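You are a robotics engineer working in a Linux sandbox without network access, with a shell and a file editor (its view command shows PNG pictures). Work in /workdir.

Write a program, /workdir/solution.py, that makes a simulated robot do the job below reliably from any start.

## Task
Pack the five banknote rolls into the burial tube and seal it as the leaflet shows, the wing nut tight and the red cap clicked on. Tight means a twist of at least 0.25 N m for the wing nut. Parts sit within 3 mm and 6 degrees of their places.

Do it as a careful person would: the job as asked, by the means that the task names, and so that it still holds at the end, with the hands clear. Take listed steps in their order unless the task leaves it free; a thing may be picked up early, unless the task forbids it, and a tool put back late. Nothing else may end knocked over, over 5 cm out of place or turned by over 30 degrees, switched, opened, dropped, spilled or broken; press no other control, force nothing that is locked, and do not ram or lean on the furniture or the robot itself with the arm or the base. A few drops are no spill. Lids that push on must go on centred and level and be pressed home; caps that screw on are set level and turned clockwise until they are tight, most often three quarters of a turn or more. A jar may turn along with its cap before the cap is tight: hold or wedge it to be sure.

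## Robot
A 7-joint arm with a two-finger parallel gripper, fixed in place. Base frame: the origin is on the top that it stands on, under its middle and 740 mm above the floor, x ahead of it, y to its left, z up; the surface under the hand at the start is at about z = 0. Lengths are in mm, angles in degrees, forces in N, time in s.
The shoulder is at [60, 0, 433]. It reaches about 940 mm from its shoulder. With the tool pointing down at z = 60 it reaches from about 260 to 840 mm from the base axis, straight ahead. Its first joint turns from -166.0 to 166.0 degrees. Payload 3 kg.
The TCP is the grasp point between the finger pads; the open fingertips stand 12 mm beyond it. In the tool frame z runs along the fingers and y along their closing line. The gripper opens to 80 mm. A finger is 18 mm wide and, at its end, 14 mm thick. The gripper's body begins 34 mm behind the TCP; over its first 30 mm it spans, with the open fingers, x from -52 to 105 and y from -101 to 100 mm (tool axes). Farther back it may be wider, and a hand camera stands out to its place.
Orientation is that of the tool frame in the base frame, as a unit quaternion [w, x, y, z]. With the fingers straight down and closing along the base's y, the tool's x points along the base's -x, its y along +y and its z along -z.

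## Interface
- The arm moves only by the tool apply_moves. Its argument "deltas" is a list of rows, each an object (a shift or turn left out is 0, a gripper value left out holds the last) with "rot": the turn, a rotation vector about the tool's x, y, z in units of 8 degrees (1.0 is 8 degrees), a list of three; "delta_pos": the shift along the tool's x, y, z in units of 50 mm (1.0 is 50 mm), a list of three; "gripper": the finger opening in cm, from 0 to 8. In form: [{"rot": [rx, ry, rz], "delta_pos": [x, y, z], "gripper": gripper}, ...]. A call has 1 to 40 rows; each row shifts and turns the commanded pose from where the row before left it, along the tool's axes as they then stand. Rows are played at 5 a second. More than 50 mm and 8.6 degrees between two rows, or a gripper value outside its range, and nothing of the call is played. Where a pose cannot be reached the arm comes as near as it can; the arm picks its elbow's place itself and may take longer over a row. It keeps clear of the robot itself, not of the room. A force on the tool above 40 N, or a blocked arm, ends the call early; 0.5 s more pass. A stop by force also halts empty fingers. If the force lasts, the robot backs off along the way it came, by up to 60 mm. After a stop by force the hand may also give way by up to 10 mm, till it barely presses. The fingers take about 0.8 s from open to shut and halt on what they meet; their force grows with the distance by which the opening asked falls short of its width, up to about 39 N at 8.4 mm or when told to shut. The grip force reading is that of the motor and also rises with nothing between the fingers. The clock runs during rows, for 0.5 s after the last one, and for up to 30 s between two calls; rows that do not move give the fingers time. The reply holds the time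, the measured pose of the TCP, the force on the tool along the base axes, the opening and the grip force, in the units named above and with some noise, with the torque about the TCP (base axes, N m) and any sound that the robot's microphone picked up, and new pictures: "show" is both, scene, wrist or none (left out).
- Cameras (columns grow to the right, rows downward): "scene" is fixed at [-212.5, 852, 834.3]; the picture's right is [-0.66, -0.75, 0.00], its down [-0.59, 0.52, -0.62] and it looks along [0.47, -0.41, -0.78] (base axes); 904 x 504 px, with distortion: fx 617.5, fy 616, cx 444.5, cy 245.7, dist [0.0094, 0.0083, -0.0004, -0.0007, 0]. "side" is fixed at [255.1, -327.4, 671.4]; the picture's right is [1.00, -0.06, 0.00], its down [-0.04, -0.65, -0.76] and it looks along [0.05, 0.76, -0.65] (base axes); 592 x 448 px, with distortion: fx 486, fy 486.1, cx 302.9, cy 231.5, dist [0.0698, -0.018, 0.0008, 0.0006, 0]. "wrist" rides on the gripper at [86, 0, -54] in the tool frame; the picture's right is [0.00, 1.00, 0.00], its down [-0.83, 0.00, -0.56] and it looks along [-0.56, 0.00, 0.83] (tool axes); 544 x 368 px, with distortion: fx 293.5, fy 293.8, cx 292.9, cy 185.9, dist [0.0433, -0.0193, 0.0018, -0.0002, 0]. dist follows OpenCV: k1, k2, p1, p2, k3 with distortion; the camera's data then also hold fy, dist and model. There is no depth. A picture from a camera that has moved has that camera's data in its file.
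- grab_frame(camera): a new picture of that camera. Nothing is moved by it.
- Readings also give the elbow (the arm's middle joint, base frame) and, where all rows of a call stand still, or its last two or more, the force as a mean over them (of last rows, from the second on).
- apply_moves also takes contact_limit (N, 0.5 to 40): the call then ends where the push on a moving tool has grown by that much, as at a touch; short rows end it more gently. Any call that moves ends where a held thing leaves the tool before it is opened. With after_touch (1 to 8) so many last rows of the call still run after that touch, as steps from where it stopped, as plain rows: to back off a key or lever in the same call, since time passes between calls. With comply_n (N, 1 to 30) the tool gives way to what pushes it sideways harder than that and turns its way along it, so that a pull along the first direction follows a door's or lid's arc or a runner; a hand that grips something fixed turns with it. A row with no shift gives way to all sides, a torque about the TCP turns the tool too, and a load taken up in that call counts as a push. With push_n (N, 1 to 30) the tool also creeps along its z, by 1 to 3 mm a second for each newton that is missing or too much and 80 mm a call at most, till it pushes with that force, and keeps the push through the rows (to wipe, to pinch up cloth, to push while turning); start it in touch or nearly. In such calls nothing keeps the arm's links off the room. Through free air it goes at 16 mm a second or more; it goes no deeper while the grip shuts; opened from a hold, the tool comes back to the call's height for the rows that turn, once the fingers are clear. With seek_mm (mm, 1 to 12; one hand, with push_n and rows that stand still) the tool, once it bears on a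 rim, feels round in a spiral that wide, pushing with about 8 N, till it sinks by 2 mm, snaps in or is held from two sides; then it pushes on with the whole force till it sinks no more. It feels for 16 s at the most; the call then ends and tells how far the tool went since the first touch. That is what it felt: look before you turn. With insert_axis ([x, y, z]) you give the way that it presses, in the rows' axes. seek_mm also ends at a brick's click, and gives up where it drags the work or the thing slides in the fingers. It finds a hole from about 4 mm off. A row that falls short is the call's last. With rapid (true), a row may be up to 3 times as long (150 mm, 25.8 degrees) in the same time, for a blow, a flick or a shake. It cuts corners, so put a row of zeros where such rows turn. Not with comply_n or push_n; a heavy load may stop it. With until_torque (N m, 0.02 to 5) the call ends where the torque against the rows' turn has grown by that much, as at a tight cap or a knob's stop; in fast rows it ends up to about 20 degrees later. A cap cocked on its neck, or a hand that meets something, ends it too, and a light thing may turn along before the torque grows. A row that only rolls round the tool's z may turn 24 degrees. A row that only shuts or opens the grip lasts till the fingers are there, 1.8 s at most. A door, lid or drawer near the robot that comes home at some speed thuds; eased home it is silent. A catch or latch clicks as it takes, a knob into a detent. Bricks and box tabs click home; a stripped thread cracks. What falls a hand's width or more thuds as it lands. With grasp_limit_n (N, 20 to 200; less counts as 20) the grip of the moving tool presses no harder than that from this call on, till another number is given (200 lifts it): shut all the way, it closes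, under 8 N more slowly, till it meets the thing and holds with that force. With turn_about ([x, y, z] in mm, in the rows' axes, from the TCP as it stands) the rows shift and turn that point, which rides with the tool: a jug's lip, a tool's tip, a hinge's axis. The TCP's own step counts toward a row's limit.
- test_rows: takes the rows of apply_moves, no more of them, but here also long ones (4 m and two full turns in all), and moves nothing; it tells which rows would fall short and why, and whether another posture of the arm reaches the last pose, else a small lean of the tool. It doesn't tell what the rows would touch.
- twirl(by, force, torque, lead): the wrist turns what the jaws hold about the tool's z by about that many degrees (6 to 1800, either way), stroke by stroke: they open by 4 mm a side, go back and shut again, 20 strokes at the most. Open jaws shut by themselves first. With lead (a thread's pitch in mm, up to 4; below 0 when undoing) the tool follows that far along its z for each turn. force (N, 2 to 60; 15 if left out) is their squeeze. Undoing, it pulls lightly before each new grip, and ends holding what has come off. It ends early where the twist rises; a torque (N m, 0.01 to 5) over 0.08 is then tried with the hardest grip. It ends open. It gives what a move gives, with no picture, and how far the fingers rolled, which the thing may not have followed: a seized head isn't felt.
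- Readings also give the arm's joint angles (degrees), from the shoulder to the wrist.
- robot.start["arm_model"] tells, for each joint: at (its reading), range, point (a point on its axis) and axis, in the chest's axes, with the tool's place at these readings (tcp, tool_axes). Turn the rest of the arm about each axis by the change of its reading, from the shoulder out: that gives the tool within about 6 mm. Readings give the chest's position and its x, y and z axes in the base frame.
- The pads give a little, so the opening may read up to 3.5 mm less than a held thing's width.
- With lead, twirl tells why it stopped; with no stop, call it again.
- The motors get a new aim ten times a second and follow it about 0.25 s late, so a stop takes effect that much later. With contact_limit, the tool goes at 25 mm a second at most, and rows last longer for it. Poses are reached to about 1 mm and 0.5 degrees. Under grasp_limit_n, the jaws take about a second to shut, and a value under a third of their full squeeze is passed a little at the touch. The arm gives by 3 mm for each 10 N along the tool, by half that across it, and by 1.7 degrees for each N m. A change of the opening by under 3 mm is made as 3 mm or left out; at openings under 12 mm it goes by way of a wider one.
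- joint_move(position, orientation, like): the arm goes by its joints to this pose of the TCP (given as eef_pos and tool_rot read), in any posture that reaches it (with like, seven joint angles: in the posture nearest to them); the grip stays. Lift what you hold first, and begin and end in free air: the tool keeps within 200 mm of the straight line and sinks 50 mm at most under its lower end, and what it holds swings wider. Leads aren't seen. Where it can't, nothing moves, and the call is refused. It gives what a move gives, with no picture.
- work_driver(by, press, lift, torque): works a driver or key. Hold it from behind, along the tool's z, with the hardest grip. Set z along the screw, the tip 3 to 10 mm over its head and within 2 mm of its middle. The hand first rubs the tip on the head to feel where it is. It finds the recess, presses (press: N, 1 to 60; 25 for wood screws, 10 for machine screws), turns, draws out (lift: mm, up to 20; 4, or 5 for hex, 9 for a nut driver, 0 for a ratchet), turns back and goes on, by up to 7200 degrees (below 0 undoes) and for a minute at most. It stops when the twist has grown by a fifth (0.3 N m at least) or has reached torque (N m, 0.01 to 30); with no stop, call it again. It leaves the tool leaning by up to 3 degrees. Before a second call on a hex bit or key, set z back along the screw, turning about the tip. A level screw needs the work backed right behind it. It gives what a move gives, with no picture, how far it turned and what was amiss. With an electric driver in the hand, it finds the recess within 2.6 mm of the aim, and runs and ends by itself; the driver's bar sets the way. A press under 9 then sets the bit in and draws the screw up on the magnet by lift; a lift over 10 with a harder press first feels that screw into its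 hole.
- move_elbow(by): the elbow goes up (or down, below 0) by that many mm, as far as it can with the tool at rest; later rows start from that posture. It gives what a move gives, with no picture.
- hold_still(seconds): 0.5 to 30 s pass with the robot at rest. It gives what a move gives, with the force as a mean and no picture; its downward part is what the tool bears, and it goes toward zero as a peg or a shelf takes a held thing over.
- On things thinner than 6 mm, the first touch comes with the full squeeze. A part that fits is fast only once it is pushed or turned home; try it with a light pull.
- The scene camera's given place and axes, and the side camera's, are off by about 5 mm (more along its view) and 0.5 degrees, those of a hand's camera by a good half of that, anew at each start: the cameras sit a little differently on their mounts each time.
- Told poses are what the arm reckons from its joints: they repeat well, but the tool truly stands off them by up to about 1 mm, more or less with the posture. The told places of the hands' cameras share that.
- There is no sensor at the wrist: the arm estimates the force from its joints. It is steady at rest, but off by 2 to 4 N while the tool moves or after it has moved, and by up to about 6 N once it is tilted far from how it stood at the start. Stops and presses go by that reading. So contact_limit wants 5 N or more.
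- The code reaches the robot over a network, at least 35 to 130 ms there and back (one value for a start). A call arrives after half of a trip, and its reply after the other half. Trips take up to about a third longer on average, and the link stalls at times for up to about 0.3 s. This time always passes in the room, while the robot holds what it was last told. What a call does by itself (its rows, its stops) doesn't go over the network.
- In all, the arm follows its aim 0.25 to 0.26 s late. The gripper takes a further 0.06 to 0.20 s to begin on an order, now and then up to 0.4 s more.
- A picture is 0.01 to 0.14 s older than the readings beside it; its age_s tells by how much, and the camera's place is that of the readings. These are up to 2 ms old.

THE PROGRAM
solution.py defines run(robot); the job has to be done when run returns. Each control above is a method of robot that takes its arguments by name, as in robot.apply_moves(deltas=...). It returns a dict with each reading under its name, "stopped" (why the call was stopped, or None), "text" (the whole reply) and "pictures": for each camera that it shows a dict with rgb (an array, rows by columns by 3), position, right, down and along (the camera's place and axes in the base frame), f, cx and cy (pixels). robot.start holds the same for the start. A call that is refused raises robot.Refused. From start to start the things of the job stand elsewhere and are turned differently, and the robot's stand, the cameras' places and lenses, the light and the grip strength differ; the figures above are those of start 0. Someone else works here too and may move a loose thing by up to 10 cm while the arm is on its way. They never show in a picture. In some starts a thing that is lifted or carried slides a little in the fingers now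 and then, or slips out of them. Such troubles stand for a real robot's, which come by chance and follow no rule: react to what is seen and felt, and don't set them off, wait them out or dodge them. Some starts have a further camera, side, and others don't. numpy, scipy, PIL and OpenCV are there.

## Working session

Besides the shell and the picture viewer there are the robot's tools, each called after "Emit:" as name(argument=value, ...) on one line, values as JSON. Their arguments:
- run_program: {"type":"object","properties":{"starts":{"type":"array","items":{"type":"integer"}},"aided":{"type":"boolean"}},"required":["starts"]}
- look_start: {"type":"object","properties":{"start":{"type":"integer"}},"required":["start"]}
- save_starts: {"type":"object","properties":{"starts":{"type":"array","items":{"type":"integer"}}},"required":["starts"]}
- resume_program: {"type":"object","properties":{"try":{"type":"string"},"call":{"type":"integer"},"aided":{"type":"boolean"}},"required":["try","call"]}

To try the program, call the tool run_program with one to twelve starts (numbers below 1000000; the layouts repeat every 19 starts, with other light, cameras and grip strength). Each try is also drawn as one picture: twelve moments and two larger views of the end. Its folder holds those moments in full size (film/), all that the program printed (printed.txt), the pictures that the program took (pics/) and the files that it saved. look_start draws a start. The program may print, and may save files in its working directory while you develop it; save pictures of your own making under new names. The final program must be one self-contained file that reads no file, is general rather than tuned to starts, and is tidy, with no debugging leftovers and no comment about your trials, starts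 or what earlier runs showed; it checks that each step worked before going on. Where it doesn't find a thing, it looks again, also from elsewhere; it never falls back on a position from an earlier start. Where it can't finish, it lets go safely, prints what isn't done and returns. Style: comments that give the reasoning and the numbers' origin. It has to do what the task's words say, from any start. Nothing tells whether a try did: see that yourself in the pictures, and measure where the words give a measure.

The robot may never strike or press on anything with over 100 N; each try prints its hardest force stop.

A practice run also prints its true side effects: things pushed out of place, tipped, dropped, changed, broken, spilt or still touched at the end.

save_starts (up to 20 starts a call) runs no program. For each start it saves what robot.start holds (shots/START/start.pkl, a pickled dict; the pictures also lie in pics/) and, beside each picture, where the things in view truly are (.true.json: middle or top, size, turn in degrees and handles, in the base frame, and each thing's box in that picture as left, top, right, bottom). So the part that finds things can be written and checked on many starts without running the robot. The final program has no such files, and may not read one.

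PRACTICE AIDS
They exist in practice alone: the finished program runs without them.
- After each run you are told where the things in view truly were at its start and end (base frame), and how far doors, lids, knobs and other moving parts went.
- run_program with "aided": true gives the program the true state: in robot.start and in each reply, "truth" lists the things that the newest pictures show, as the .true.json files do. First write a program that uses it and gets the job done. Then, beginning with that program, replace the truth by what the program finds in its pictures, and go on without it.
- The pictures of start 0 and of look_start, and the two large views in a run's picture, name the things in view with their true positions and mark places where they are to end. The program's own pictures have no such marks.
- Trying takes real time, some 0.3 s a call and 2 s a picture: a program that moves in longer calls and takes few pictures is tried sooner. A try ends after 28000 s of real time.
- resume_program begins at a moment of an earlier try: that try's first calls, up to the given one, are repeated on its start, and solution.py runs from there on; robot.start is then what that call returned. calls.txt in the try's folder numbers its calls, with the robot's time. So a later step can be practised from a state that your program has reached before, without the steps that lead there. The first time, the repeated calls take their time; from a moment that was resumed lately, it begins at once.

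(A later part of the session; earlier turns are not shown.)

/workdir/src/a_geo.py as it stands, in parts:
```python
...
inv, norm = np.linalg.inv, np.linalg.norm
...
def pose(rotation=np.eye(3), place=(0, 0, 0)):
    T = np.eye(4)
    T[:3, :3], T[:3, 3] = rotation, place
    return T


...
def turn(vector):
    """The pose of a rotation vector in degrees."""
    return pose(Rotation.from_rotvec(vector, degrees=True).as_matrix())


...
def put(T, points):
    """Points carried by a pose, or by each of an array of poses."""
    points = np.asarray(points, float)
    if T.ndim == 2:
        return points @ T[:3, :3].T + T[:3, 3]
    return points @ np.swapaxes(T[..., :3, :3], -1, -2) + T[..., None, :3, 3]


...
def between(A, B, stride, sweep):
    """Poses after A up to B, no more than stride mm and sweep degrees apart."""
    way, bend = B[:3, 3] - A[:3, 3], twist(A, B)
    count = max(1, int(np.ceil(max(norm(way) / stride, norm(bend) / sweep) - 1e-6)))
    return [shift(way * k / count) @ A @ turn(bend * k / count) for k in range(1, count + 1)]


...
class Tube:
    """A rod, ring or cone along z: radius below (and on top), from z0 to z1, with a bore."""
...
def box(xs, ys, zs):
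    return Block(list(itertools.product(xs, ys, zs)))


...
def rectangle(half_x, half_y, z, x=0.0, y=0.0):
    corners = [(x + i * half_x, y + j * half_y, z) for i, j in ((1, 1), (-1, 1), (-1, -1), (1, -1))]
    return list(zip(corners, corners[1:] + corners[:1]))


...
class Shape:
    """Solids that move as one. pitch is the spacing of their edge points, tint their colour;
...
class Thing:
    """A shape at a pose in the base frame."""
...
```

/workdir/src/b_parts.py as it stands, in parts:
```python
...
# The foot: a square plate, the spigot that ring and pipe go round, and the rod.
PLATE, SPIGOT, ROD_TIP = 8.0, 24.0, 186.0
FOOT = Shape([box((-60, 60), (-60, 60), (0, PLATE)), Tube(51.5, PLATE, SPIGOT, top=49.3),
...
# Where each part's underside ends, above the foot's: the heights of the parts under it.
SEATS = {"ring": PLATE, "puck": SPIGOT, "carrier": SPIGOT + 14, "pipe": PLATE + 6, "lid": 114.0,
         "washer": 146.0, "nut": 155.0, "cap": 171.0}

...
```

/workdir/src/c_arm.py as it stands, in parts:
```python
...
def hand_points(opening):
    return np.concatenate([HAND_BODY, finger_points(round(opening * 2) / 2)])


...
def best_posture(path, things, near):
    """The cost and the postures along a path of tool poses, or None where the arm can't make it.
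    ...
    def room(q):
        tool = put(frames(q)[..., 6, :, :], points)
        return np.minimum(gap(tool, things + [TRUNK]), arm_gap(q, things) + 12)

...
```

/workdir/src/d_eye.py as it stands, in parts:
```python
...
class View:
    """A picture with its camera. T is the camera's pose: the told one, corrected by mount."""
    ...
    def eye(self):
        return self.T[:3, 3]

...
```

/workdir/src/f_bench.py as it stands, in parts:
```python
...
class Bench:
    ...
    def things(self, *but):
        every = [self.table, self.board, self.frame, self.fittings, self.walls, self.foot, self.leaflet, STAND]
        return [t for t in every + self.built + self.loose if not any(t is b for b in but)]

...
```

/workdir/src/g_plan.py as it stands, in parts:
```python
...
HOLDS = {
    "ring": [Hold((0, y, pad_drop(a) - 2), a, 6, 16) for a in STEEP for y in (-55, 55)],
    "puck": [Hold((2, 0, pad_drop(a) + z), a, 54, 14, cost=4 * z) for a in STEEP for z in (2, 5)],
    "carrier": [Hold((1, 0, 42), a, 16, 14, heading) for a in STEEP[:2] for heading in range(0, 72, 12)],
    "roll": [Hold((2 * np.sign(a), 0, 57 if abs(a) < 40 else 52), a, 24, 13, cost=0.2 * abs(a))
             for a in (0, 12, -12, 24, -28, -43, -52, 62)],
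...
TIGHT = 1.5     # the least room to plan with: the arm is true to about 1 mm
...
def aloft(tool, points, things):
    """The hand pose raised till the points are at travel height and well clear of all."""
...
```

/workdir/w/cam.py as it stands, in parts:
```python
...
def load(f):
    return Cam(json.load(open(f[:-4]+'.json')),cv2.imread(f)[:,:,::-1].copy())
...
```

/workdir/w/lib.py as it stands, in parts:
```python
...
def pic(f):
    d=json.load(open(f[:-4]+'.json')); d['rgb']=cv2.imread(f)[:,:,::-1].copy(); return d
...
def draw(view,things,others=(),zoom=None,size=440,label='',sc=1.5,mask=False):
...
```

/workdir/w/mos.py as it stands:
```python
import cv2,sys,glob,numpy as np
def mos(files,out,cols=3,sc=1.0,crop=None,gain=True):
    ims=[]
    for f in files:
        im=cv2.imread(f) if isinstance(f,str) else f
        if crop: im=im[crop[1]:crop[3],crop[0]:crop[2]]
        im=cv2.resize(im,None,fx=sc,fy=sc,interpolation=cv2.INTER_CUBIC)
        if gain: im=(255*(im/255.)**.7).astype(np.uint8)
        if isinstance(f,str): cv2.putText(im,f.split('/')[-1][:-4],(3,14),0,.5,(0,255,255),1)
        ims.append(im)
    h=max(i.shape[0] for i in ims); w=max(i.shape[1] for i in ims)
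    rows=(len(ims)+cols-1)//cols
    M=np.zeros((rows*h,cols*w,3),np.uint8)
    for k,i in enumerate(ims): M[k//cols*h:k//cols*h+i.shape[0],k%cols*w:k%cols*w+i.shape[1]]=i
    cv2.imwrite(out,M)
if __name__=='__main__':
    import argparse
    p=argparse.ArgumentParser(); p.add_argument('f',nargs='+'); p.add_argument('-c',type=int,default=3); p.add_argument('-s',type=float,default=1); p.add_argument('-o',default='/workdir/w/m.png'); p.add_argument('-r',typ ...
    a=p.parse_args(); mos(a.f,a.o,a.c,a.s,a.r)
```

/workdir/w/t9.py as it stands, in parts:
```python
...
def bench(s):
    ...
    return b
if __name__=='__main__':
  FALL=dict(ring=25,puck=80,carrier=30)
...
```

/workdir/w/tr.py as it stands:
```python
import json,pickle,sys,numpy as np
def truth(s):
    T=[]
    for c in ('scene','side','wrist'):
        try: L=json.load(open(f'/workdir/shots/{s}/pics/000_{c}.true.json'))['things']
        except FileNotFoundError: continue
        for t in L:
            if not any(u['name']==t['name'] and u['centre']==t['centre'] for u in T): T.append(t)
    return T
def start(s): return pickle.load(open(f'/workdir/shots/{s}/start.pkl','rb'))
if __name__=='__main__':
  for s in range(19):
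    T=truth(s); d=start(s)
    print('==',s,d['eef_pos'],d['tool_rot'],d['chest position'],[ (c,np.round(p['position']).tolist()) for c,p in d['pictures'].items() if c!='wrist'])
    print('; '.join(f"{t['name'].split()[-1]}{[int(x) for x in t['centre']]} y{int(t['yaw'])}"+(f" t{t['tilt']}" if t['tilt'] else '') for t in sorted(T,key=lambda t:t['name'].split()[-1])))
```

Emit:
run_program(starts=[9,11,12], aided=true)

```text
start 9: the program ran to its end; ended at 96 s after 48 calls; force stops 0; side effects: none; picture: runs/009_start9/film.png
truly, at the start (base frame, mm): seal ring middle [388.0, 160.0, 17.0], turned -90.0 degrees; drying puck middle [218.0, 70.0, 15.0], turned -90.0 degrees; roll carrier middle [240.0, 170.0, 32.0], turned -90.0 degrees; orange banknote roll middle [367.0, 341.0, 41.0], turned 82.0 degrees; orange banknote roll middle [191.0, 340.0, 41.0], turned 172.0 degrees; orange banknote roll middle [448.0, 342.0, 41.0], turned -77.0 degrees; orange banknote roll middle [312.0, 400.0, 12.0], turned 177.0 degrees; orange banknote roll middle [208.0, 295.0, 41.0], turned -90.0 degrees; drain pipe middle [395.0, -186.0, 63.0], turned 11.0 degrees; tube lid middle [240.0, -175.0, 24.0], turned -90.0 degrees; sealing washer middle [313.0, -338.0, 13.0], turned -41.0 degrees; wing nut middle [366.0, -327.0, 19.0], turned 89.0 degrees; rod cap middle [466.0, -304.0, 16.0], turned 128.0 degrees; burial tube leaflet middle [583.0, 0.0, 133.0], turned -90.0 degrees; tube foot middle [348.0, 0.0, 101.0], turned -90.0 degrees; green parts board middle [318.0, 0.0, 8.0], turned -90.0 degrees
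truly, at the end (base frame, mm): seal ring middle [348.0, 0.0, 21.0], turned -132.0 degrees; drying puck middle [218.0, 70.0, 15.0], turned -90.0 degrees; roll carrier middle [240.0, 170.0, 32.0], turned -90.0 degrees; orange banknote roll middle [367.0, 341.0, 41.0], turned 82.0 degrees; orange banknote roll middle [191.0, 340.0, 41.0], turned 172.0 degrees; orange banknote roll middle [448.0, 342.0, 41.0], turned -77.0 degrees; orange banknote roll middle [312.0, 400.0, 12.0], turned 177.0 degrees; orange banknote roll middle [208.0, 295.0, 41.0], turned -90.0 degrees; drain pipe middle [395.0, -186.0, 63.0], turned 11.0 degrees; tube lid middle [240.0, -175.0, 24.0], turned -90.0 degrees; sealing washer middle [313.0, -338.0, 13.0], turned -41.0 degrees; wing nut middle [366.0, -327.0, 19.0], turned 89.0 degrees; rod cap middle [467.0, -303.0, 15.0], turned 38.0 degrees; green parts board middle [318.0, 0.0, 8.0], turned -90.0 degrees; tube foot middle [348.0, 0.0, 101.0], turned -90.0 degrees; burial tube leaflet middle [583.0, 0.0, 133.0], turned -90.0 degrees
== survey at call 16
ring lean 43 costs 17 20 fall 20
#18 54s relocated ring d[-0.1  0.3  0. ] r[ 0. -0.  0.] E[-0.2 -0.4  0.1] t0/0 merit=0.44 sights=0.87
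#20 56s relocated ring d[0.1 0.1 0. ] r[0. 0. 0.] E[-0.1 -0.3  0.1] t0/0 merit=0.42 sights=0.69
#22 59s at grasp p[334.4 171.8  27. ] w22.0 g0.2 F[-1.1 -0.6  0.3] off[ 0.1 -0.3 -0.1] 
#23 60s gripped p[334.4 171.9  27. ] w4.9 g39.7 F[-1.  -0.7  0.3] 
#24 62s lifted p[333.9 171.3 150.5] w4.9 g40.0 F[-0.6  1.7  0. ] 
#26 64s in hand ring d[-0.2  0.1  1.5] r[-0.5 -1.  -0. ] E[ 0.1 -0.7  0.4] t1/1 merit=0.42
#26 64s stack None d[ 0.1 -0.1 -0.3] r[0.1 0.1 0. ] 
#29 68s entered p[315.6  43.5 194.6] w4.9 g39.8 F[-1.3  2.8  1. ] off[  0.2  -0.  166.2] 
#30 74s down p[315.3  43.3  50.4] w4.9 g40.5 F[-2.6  0.6  0. ] off[-0.1 -0.2 22. ] lift=21.88
#33 79s stack None d[-0.2  0.4 -0. ] r[-0.1  0.  -0. ] 
#33 79s placed ring d[0.5 0.  3. ] r[-1.9  2.3 -0. ] E[ 0.4 -0.1  1.1] t3/0 merit=0.55
== ring at call 33
puck lean 38 costs 40 36 fall 51
#36 83s relocated puck d[ 0.3  0.1 -0. ] r[ 0.  -0.   4.3] E[ 0.4 -0.2  0.1] t0/0 merit=0.52 sights=1.0
#38 85s relocated puck d[-0.1  0.1  0. ] r[-0.   0.   5.2] E[ 0.3 -0.1  0.1] t0/0 merit=0.56 sights=1.0
TROUBLE there is no room to take the puck
[(np.float64(0.55), array([218.1,  69.8,  15.1]))]
puck lean 38 costs 30 35 fall 51
#43 91s relocated puck d[-0.1 -0.2  0. ] r[ 0.   0.  11.4] E[ 0.  -0.4  0.1] t0/0 merit=0.52 sights=1.0
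#45 93s relocated puck d[ 0.3  0.1 -0. ] r[-0.  -0.  10.8] E[ 0.3 -0.3  0.1] t0/0 merit=0.56 sights=1.0
TROUBLE there is no room to take the puck
[(np.float64(0.54), array([218.1,  70. ,  15.1]))]

start 11: the program ran to its end; ended at 137 s after 70 calls; force stops 0; side effects: none; picture: runs/009_start11/film.png
truly, at the start (base frame, mm): seal ring middle [388.0, 160.0, 17.0], turned -90.0 degrees; drying puck middle [218.0, 70.0, 15.0], turned -90.0 degrees; roll carrier middle [240.0, 170.0, 32.0], turned -90.0 degrees; orange banknote roll middle [405.0, 346.0, 41.0], turned -45.0 degrees; orange banknote roll middle [277.0, 340.0, 41.0], turned -144.0 degrees; orange banknote roll middle [323.0, 327.0, 41.0], turned -176.0 degrees; orange banknote roll middle [512.0, 259.0, 12.0], turned 90.0 degrees; orange banknote roll middle [244.0, 395.0, 12.0], turned 178.0 degrees; drain pipe middle [388.0, -160.0, 63.0], turned -90.0 degrees; tube lid middle [240.0, -175.0, 24.0], turned -90.0 degrees; sealing washer middle [207.0, -297.0, 13.0], turned -179.0 degrees; wing nut middle [370.0, -327.0, 19.0], turned 2.0 degrees; rod cap middle [186.0, -336.0, 16.0], turned 24.0 degrees; burial tube leaflet middle [583.0, 0.0, 133.0], turned -90.0 degrees; tube foot middle [348.0, 0.0, 101.0], turned -90.0 degrees; green parts board middle [318.0, 0.0, 8.0], turned -90.0 degrees
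truly, at the end (base frame, mm): seal ring middle [348.0, 0.0, 21.0], turned -161.0 degrees; drying puck middle [347.0, -1.0, 39.0], turned -117.0 degrees; roll carrier middle [347.0, -1.0, 70.0], turned -90.0 degrees; orange banknote roll middle [405.0, 346.0, 41.0], turned -45.0 degrees; orange banknote roll middle [277.0, 340.0, 41.0], turned -144.0 degrees; orange banknote roll middle [323.0, 327.0, 41.0], turned -176.0 degrees; orange banknote roll middle [512.0, 259.0, 12.0], turned 90.0 degrees; orange banknote roll middle [244.0, 395.0, 12.0], turned 178.0 degrees; drain pipe middle [388.0, -160.0, 63.0], turned -90.0 degrees; tube lid middle [240.0, -175.0, 24.0], turned -90.0 degrees; sealing washer middle [207.0, -297.0, 13.0], turned -179.0 degrees; wing nut middle [370.0, -327.0, 19.0], turned 2.0 degrees; rod cap middle [186.0, -337.0, 15.0], turned -65.0 degrees; tube foot middle [348.0, 0.0, 101.0], turned -90.0 degrees; green parts board middle [318.0, 0.0, 8.0], turned -90.0 degrees; burial tube leaflet middle [583.0, 0.0, 133.0], turned -90.0 degrees
26.9] w4.9 g26.7 F[ 0.6 -0.1 -1.1] 
#24 60s lifted p[334.1 172.7 150.2] w4.9 g26.6 F[-1.2 -2.  -3.1] 
#26 63s in hand ring d[0.4 0.4 0.9] r[-1.  -0.4 -0. ] E[0.8 0.7 0.1] t1/1 merit=0.44
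#26 63s stack None d[-0.   0.2 -0.3] r[ 0.1 -0.   0. ] 
#29 67s entered p[341.5  54.4 194.5] w4.9 g26.7 F[-1.2  2.1 -0.1] off[ -0.3  -0.1 165.5] 
#30 73s down p[342.   54.6  51.6] w4.9 g26.7 F[-2.1  3.3  0.6] off[ 0.2  0.1 22.6] lift=21.09
#33 78s stack None d[-0.2  0.3 -0.1] r[ 0.  0. -0.] 
#33 78s placed ring d[0.4 0.4 3.4] r[-3.   3.7 -0.1] E[1.  0.8 1.5] t5/0 merit=0.52
== ring at call 33
puck lean 38 costs 58 36 fall 54
#36 83s relocated puck d[0.1 0.8 0. ] r[0.  0.  3.2] E[0.8 0.5 0.1] t0/0 merit=0.54 sights=1.0
#38 85s relocated puck d[-0.2  0.2  0. ] r[-0.  -0.   0.5] E[0.7 0.7 0.1] t0/0 merit=0.58 sights=1.0
#40 88s at grasp p[222.3  72.9  24.7] w67.9 g0.0 F[-1.2 -0.5  0.6] off[-0.3 -0.3 -0.5] 
#41 89s gripped p[222.4  73.   24.8] w53.2 g27.3 F[-1.  -0.9  0.8] 
#42 91s lifted p[221.9  72.6 152.1] w53.2 g27.1 F[-1.6  1.  -1.1] 
#45 95s in hand puck d[ 0.1  0.4 -0.3] r[-0.2 -1.7 -0. ] E[ 0.7 -0.2 -0.2] t2/0 merit=0.41
#45 95s stack None d[-0.   0.2 -0.3] r[0.  0.1 0. ] 
#48 99s entered p[353.6   0.7 199.3] w52.8 g26.4 F[-1.8  2.   0.4] off[  0.1   0.  150.2] 
#49 104s down p[354.    1.6 103. ] w52.8 g25.9 F[-2.7  2.4  2.1] off[ 0.5  0.9 53.9] lift=53.75
#52 108s stack None d[ 0.1 -0.   0. ] r[ 0. -0.  0.] 
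#52 108s placed puck d[-0.4 -0.7 -0.2] r[ 0.5 -0.6 -0. ] E[ 1.4 -0.6 -0. ] t1/0 merit=0.61
== puck at call 52
carrier lean 43 costs 9 16 fall 10
#55 113s relocated carrier d[0.  0.6 0. ] r[ 0.  0. -0.] E[0.7 0.5 0.1] t0/0 merit=0.65 sights=1.0
#57 114s relocated carrier d[-0.1  0.2  0. ] r[0. 0. 0.] E[0.6 0.8 0.1] t0/0 merit=0.66 sights=1.0
#59 118s at grasp p[243.9 172.1  53.4] w30.1 g0.1 F[-0.5  0.5 -0.7] off[ 0.  -0.4  0.1] 
#60 118s gripped p[243.9 172.   53.4] w15.0 g27.0 F[-0.4  0.4 -0.6] 
#61 120s lifted p[243.1 171.9 180.6] w15.0 g27.1 F[ 0.   2.1 -2.6] 
#63 123s in hand carrier d[ 0.4 -0.  -0.6] r[-0.1  0.1  0.2] E[ 0.7  0.5 -0.7] t0/0 merit=0.56
#63 123s stack None d[-0.4  0.1 -0.2] r[ 0.  -0.1  0. ] 
#66 127s entered p[351.1   1.8 227.7] w15.0 g26.8 F[-1.1  0.7  0.3] off[ -0.2  -0.2 136. ] 
#67 132s down p[351.3   1.4 100.9] w15.0 g27.1 F[ 1.4  2.2 -1.7] off[ 0.  -0.6  9.2] lift=9.38
#70 137s stack None d[-0.3 -0.   0.1] r[ 0.  -0.1  0. ] 
#70 137s placed carrier d[-0.6 -0.9 -0.5] r[ 0.1 -0.   0.1] E[ 1.   0.1 -0.2] t0/0 merit=0.6
== carrier at call 70

start 12: the program crashed; ended at 90 s after 41 calls; force stops 0; side effects: none; picture: runs/009_start12/film.png
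truly, at the start (base frame, mm): seal ring middle [388.0, 160.0, 17.0], turned -90.0 degrees; drying puck middle [218.0, 70.0, 15.0], turned -90.0 degrees; roll carrier middle [240.0, 170.0, 32.0], turned -90.0 degrees; orange banknote roll middle [208.0, 296.0, 41.0], turned 88.0 degrees; orange banknote roll middle [286.0, 394.0, 12.0], turned 0.0 degrees; orange banknote roll middle [342.0, 318.0, 41.0], turned -40.0 degrees; orange banknote roll middle [196.0, 344.0, 41.0], turned 3.0 degrees; orange banknote roll middle [440.0, 342.0, 41.0], turned -27.0 degrees; drain pipe middle [388.0, -160.0, 63.0], turned -90.0 degrees; tube lid middle [240.0, -175.0, 24.0], turned -90.0 degrees; sealing washer middle [413.0, -295.0, 13.0], turned -90.0 degrees; wing nut middle [393.0, -349.0, 19.0], turned -113.0 degrees; rod cap middle [480.0, -265.0, 7.0], turned 0.0 degrees; burial tube leaflet middle [582.0, 17.0, 133.0], turned -89.0 degrees; tube foot middle [348.0, 0.0, 101.0], turned -90.0 degrees
truly, at the end (base frame, mm): seal ring middle [349.0, 0.0, 21.0], turned -132.0 degrees; drying puck middle [218.0, 70.0, 15.0], turned -90.0 degrees; roll carrier middle [240.0, 170.0, 32.0], turned -90.0 degrees; orange banknote roll middle [208.0, 296.0, 41.0], turned 88.0 degrees; orange banknote roll middle [286.0, 394.0, 12.0], turned 0.0 degrees; orange banknote roll middle [342.0, 318.0, 41.0], turned -40.0 degrees; orange banknote roll middle [196.0, 344.0, 41.0], turned 3.0 degrees; orange banknote roll middle [440.0, 342.0, 41.0], turned -27.0 degrees; drain pipe middle [388.0, -160.0, 63.0], turned -90.0 degrees; tube lid middle [240.0, -175.0, 24.0], turned -90.0 degrees; sealing washer middle [413.0, -295.0, 13.0], turned -90.0 degrees; wing nut middle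 [393.0, -349.0, 19.0], turned -113.0 degrees; rod cap middle [480.0, -265.0, 7.0], turned 0.0 degrees; green parts board middle [318.0, 0.0, 8.0], turned -90.0 degrees; tube foot middle [348.0, 0.0, 101.0], turned -90.0 degrees; burial tube leaflet middle [582.0, 17.0, 133.0], turned -89.0 degrees
== survey at call 16
ring lean 43 costs 28 20 fall 20
#18 55s relocated ring d[0.1 0.4 0. ] r[-0.  0.  0.] E[-0.   0.1  0. ] t0/0 merit=0.47 sights=0.86
#20 57s relocated ring d[-0.1  0.1  0. ] r[0. 0. 0.] E[-0.1  0.2  0. ] t0/0 merit=0.44 sights=0.71
#22 60s at grasp p[334.2 172.   26.5] w21.6 g0.0 F[0.3 0.7 0.3] off[-0.  -0.7 -0.5] 
#23 62s gripped p[334.1 172.1  26.7] w4.8 g38.4 F[0.3 0.6 0. ] 
#24 64s lifted p[333.8 172.  150.7] w4.8 g37.9 F[ 0.8  0.9 -1.6] 
#26 66s in hand ring d[0.2 0.2 1.5] r[-0.9 -0.9  0. ] E[0.9 0.7 0.5] t1/1 merit=0.45
#26 66s stack None d[ 0.2  0.  -0.4] r[ 0.1  0.1 -0. ] 
#29 70s entered p[314.9  43.5 194.4] w4.8 g38.4 F[ 1.8 -0.5  1.1] off[ -0.1  -0.2 165.9] 
#30 76s down p[314.   42.7  49.2] w4.8 g38.0 F[0.6 0.3 1.4] off[-1.  -1.  20.7] lift=21.09
#33 81s stack None d[ 0.1  0.2 -0.1] r[-0.1  0.1  0. ] 
#33 81s placed ring d[ 0.9 -0.   2.7] r[ 0.3  1.5 -0. ] E[-0.   0.   0.6] t2/0 merit=0.57
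== ring at call 33
puck lean 38 costs 56 36 fall 51
#36 85s relocated puck d[-0.  -0.2  0. ] r[ 0.  -0.   5.8] E[ 0.1 -0.2  0. ] t0/0 merit=0.52 sights=1.0
#38 87s relocated puck d[ 0.1  0.3 -0. ] r[-0.  -0.   9.1] E[0.1 0.1 0. ] t0/0 merit=0.55 sights=1.0
TROUBLE there is no room to take the puck
[(np.float64(0.52), array([218.4,  69.9,  15. ]))]
Traceback (most recent call last):
  File "solution.py", line 1532, in run
    try: onrod(b,n,f); break
         ~~~~~^^^^^^^
  File "solution.py", line 1518, in onrod
    h,a,l=best_transfer(th,goals,b.things(th),b.arm.q); print(name,'lean',h.lean,'costs',round(a.cost),round(l.cost),'fall',round((l.tool@inv(h.T))[2,3]-l.goal.T[2,3]))
    ^^^^^
TypeError: cannot unpack non-iterable NoneType object
```

```bash
cd /workdir; ls runs/009_start11/pics | tr '\n' ' '; python3 w/mos.py runs/009_start11/v0{26_inhand,26_stack,33_placed,45_inhand,45_stack,52_placed,63_inhand,63_stack,70_placed}.png -c 5 -s 1
```

```text
000_scene.json 000_scene.png 000_side.json 000_side.png 000_wrist.json 000_wrist.png 002_wrist.json 002_wrist.png 004_wrist.json 004_wrist.png 007_wrist.json 007_wrist.png 009_wrist.json 009_wrist.png 012_wrist.json 012_wrist.png 014_wrist.json 014_wrist.png 017_wrist.json 017_wrist.png 019_wrist.json 019_wrist.png 022_wrist.json 022_wrist.png 024_wrist.json 024_wrist.png 031_wrist.json 031_wrist.png 040_wrist.json 040_wrist.png 044_wrist.json 044_wrist.png 046_wrist.json 046_wrist.png 055_wrist.json 055_wrist.png 064_wrist.json 064_wrist.png 068_wrist.json 068_wrist.png 070_wrist.json 070_wrist.png 077_wrist.json 077_wrist.png 086_wrist.json 086_wrist.png 
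```

View /workdir/w/m.png

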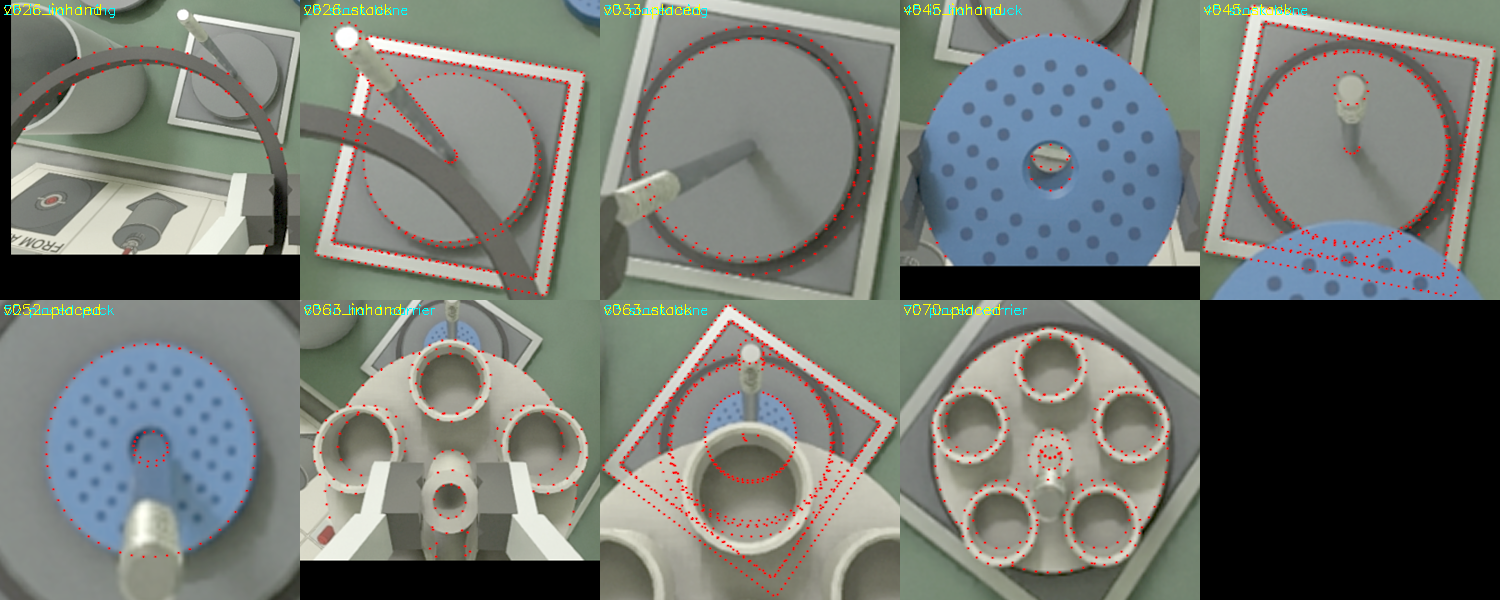

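```bash
cd /workdir; export OMP_NUM_THREADS=1 OPENBLAS_NUM_THREADS=1; cat > w/t10.py <<'E'
exec(open('/workdir/w/lib.py').read())
R='/workdir/runs/009_start11/'
st=pickle.load(open(R+'state016.pkl','rb'))
V=[View(pic(R+f'pics/{n:03d}_wrist.png'),st['mount']) for n in (14,17,19,24)]
F=st['foot']; print(F[:3,3])
ims=[]
for v in V:
    t=Thing(Shape([box((-60,60),(-60,60),(0,10))],6,lines=rectangle(60,60,10)),F)
    t2=Thing(Shape([Tube(51.5,10,24,top=49.3)],8),F)
    ims.append(draw(v,[t,t2],zoom=t,size=520))
mos(ims,'/workdir/w/m.png',3,gain=False)
E
python3 w/t10.py
```

```text
[348.77   0.04   8.18]
```

View /workdir/w/m.png

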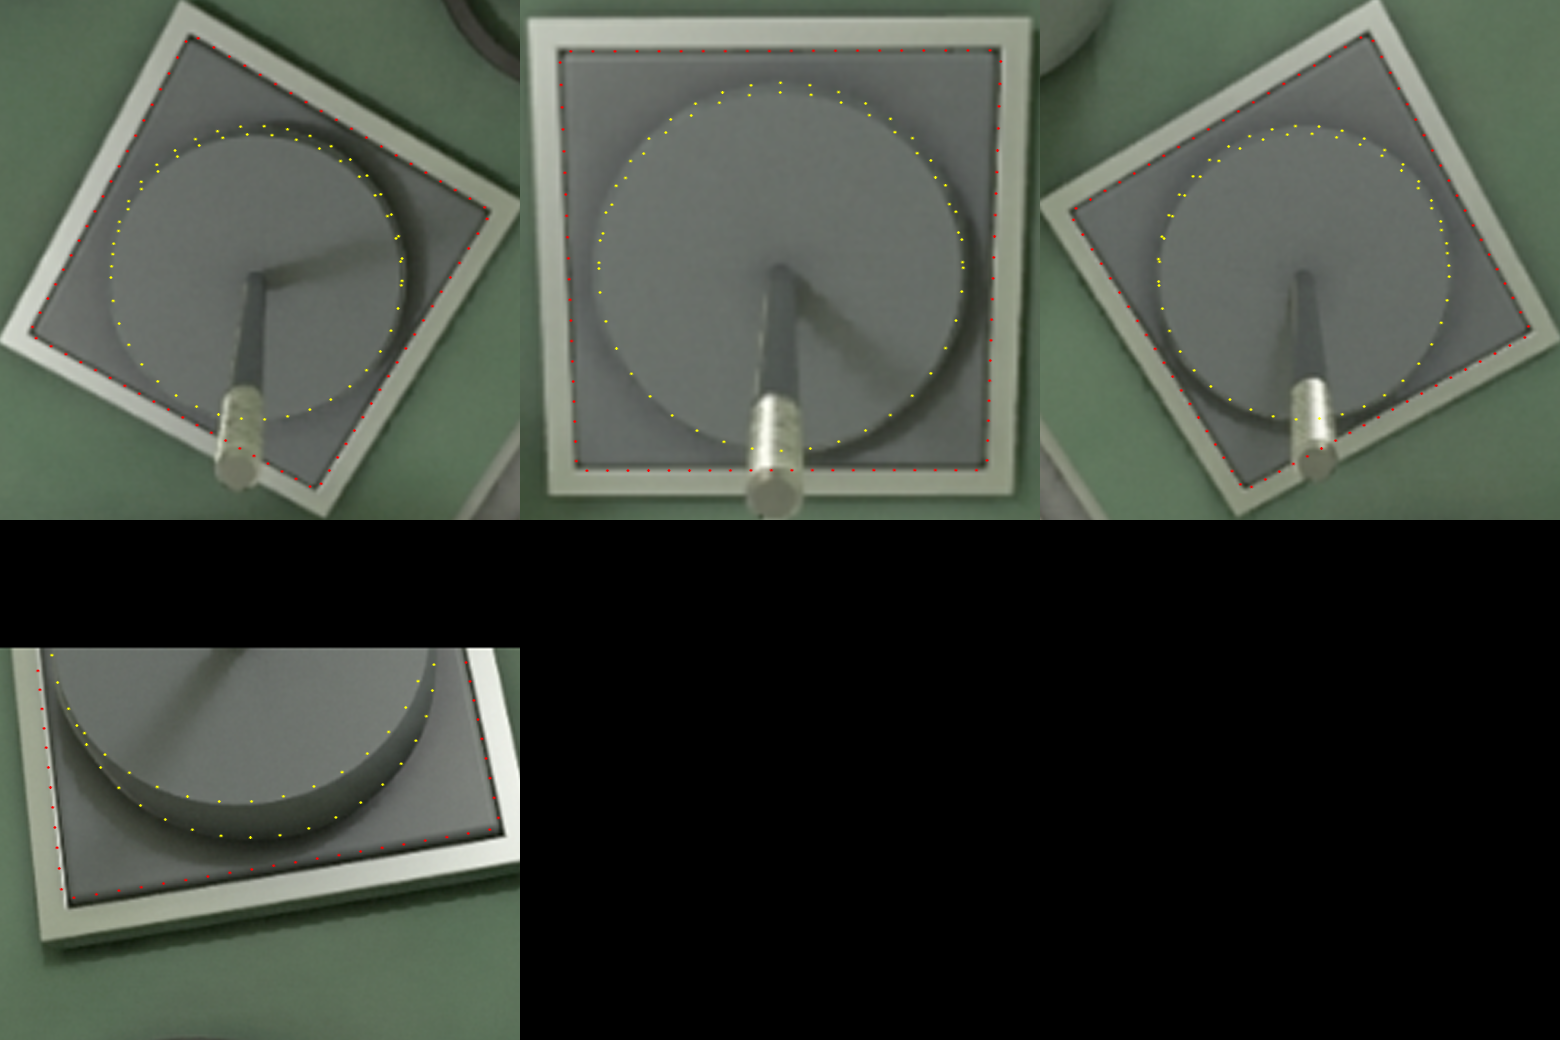

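```bash
cd /workdir; export OMP_NUM_THREADS=1 OPENBLAS_NUM_THREADS=1
sed -i 's/^PLATE, SPIGOT, ROD_TIP = 8.0/PLATE, SPIGOT, ROD_TIP = 10.0/; s/"lid": 114.0,/"lid": 116.0,/; s/"washer": 146.0, "nut": 155.0/"washer": 147.5, "nut": 156.5/' src/b_parts.py
cat > w/t11.py <<'E'
exec(open('/workdir/w/t9.py').read().split("if __name__")[0])
for s in (12,3,4,5):
  b=bench(s); b.loose=[t for t in b.loose if t.name!='ring']
  th=[t for t in b.loose if t.name=='puck'][0]; things=b.things(th); print(s,th.middle,b.heading)
  for hold in HOLDS['puck'][:2]:
    o=''
    for a in range(0,360,10):
        tool=pose(np.eye(3),th.T[:3,3])@turn(Z*a)@hold.T
        r=room(tool[None],68,things)[0]
        if r<TIGHT: o+=f' {a}:r'; continue
        points = np.concatenate([hand_points(80)[::3], put(inv(hold.T), th.shape.skin)])
        top=aloft(tool,points,things); way=np.array(between(tool,top,15,10))
        if room(way,68,things).min()<TIGHT: o+=f' {a}:W'; continue
        f=best_posture([tool,top],things,b.arm.q); o+=f' {a}:[{r:.1f},{f and round(f[0])}]'
    print(o)
E
python3 w/t11.py
```

```text
12 [218.  70.  15.] 0.0
 0:r 10:r 20:r 30:[1.9,37] 40:r 50:r 60:r 70:r 80:r 90:r 100:r 110:r 120:r 130:r 140:r 150:r 160:r 170:r 180:r 190:r 200:r 210:r 220:r 230:r 240:r 250:r 260:r 270:r 280:r 290:r 300:r 310:r 320:[5.5,None] 330:[5.5,None] 340:[4.9,None] 350:r
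 0:r 10:r 20:r 30:[3.9,38] 40:r 50:r 60:r 70:r 80:r 90:r 100:r 110:r 120:r 130:r 140:r 150:r 160:r 170:r 180:r 190:r 200:r 210:r 220:r 230:r 240:r 250:r 260:r 270:r 280:r 290:r 300:r 310:r 320:[5.5,None] 330:[5.5,None] 340:[5.5,None] 350:[1.7,None]
3 [236.  10.  15.] 0.0
 0:r 10:r 20:r 30:r 40:r 50:r 60:r 70:r 80:r 90:r 100:r 110:r 120:r 130:r 140:r 150:r 160:r 170:r 180:r 190:r 200:r 210:r 220:r 230:r 240:r 250:r 260:r 270:r 280:r 290:r 300:r 310:r 320:r 330:r 340:r 350:r
 0:r 10:r 20:r 30:r 40:r 50:r 60:r 70:r 80:r 90:r 100:r 110:r 120:r 130:r 140:r 150:r 160:r 170:r 180:r 190:r 200:r 210:r 220:r 230:r 240:r 250:r 260:r 270:r 280:r 290:r 300:r 310:[2.3,None] 320:r 330:r 340:r 350:r
4 [226. -51.  15.] 0.0
 0:[4.8,None] 10:[2.4,None] 20:[3.1,None] 30:[2.6,None] 40:[2.9,None] 50:r 60:r 70:r 80:r 90:r 100:r 110:r 120:r 130:r 140:r 150:r 160:r 170:r 180:r 190:r 200:r 210:r 220:r 230:r 240:r 250:r 260:r 270:r 280:r 290:r 300:r 310:r 320:[5.5,None] 330:r 340:r 350:r
 0:[5.5,None] 10:[3.7,None] 20:[5.2,None] 30:[4.2,None] 40:[4.4,None] 50:r 60:r 70:r 80:r 90:r 100:r 110:r 120:r 130:r 140:r 150:r 160:r 170:r 180:r 190:r 200:r 210:r 220:r 230:r 240:r 250:r 260:r 270:r 280:r 290:r 300:r 310:r 320:[5.5,None] 330:r 340:r 350:r
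5 [ 221. -122.   15.] -45.0
 0:r 10:r 20:r 30:r 40:r 50:r 60:r 70:r 80:r 90:r 100:r 110:r 120:r 130:r 140:r 150:r 160:r 170:r 180:r 190:r 200:r 210:r 220:r 230:r 240:r 250:r 260:r 270:r 280:r 290:r 300:r 310:r 320:r 330:r 340:r 350:r
 0:r 10:r 20:r 30:r 40:r 50:r 60:r 70:r 80:r 90:r 100:r 110:r 120:r 130:r 140:r 150:r 160:r 170:r 180:r 190:r 200:r 210:r 220:r 230:r 240:r 250:r 260:r 270:r 280:r 290:r 300:r 310:[2.8,None] 320:r 330:r 340:r 350:r
```

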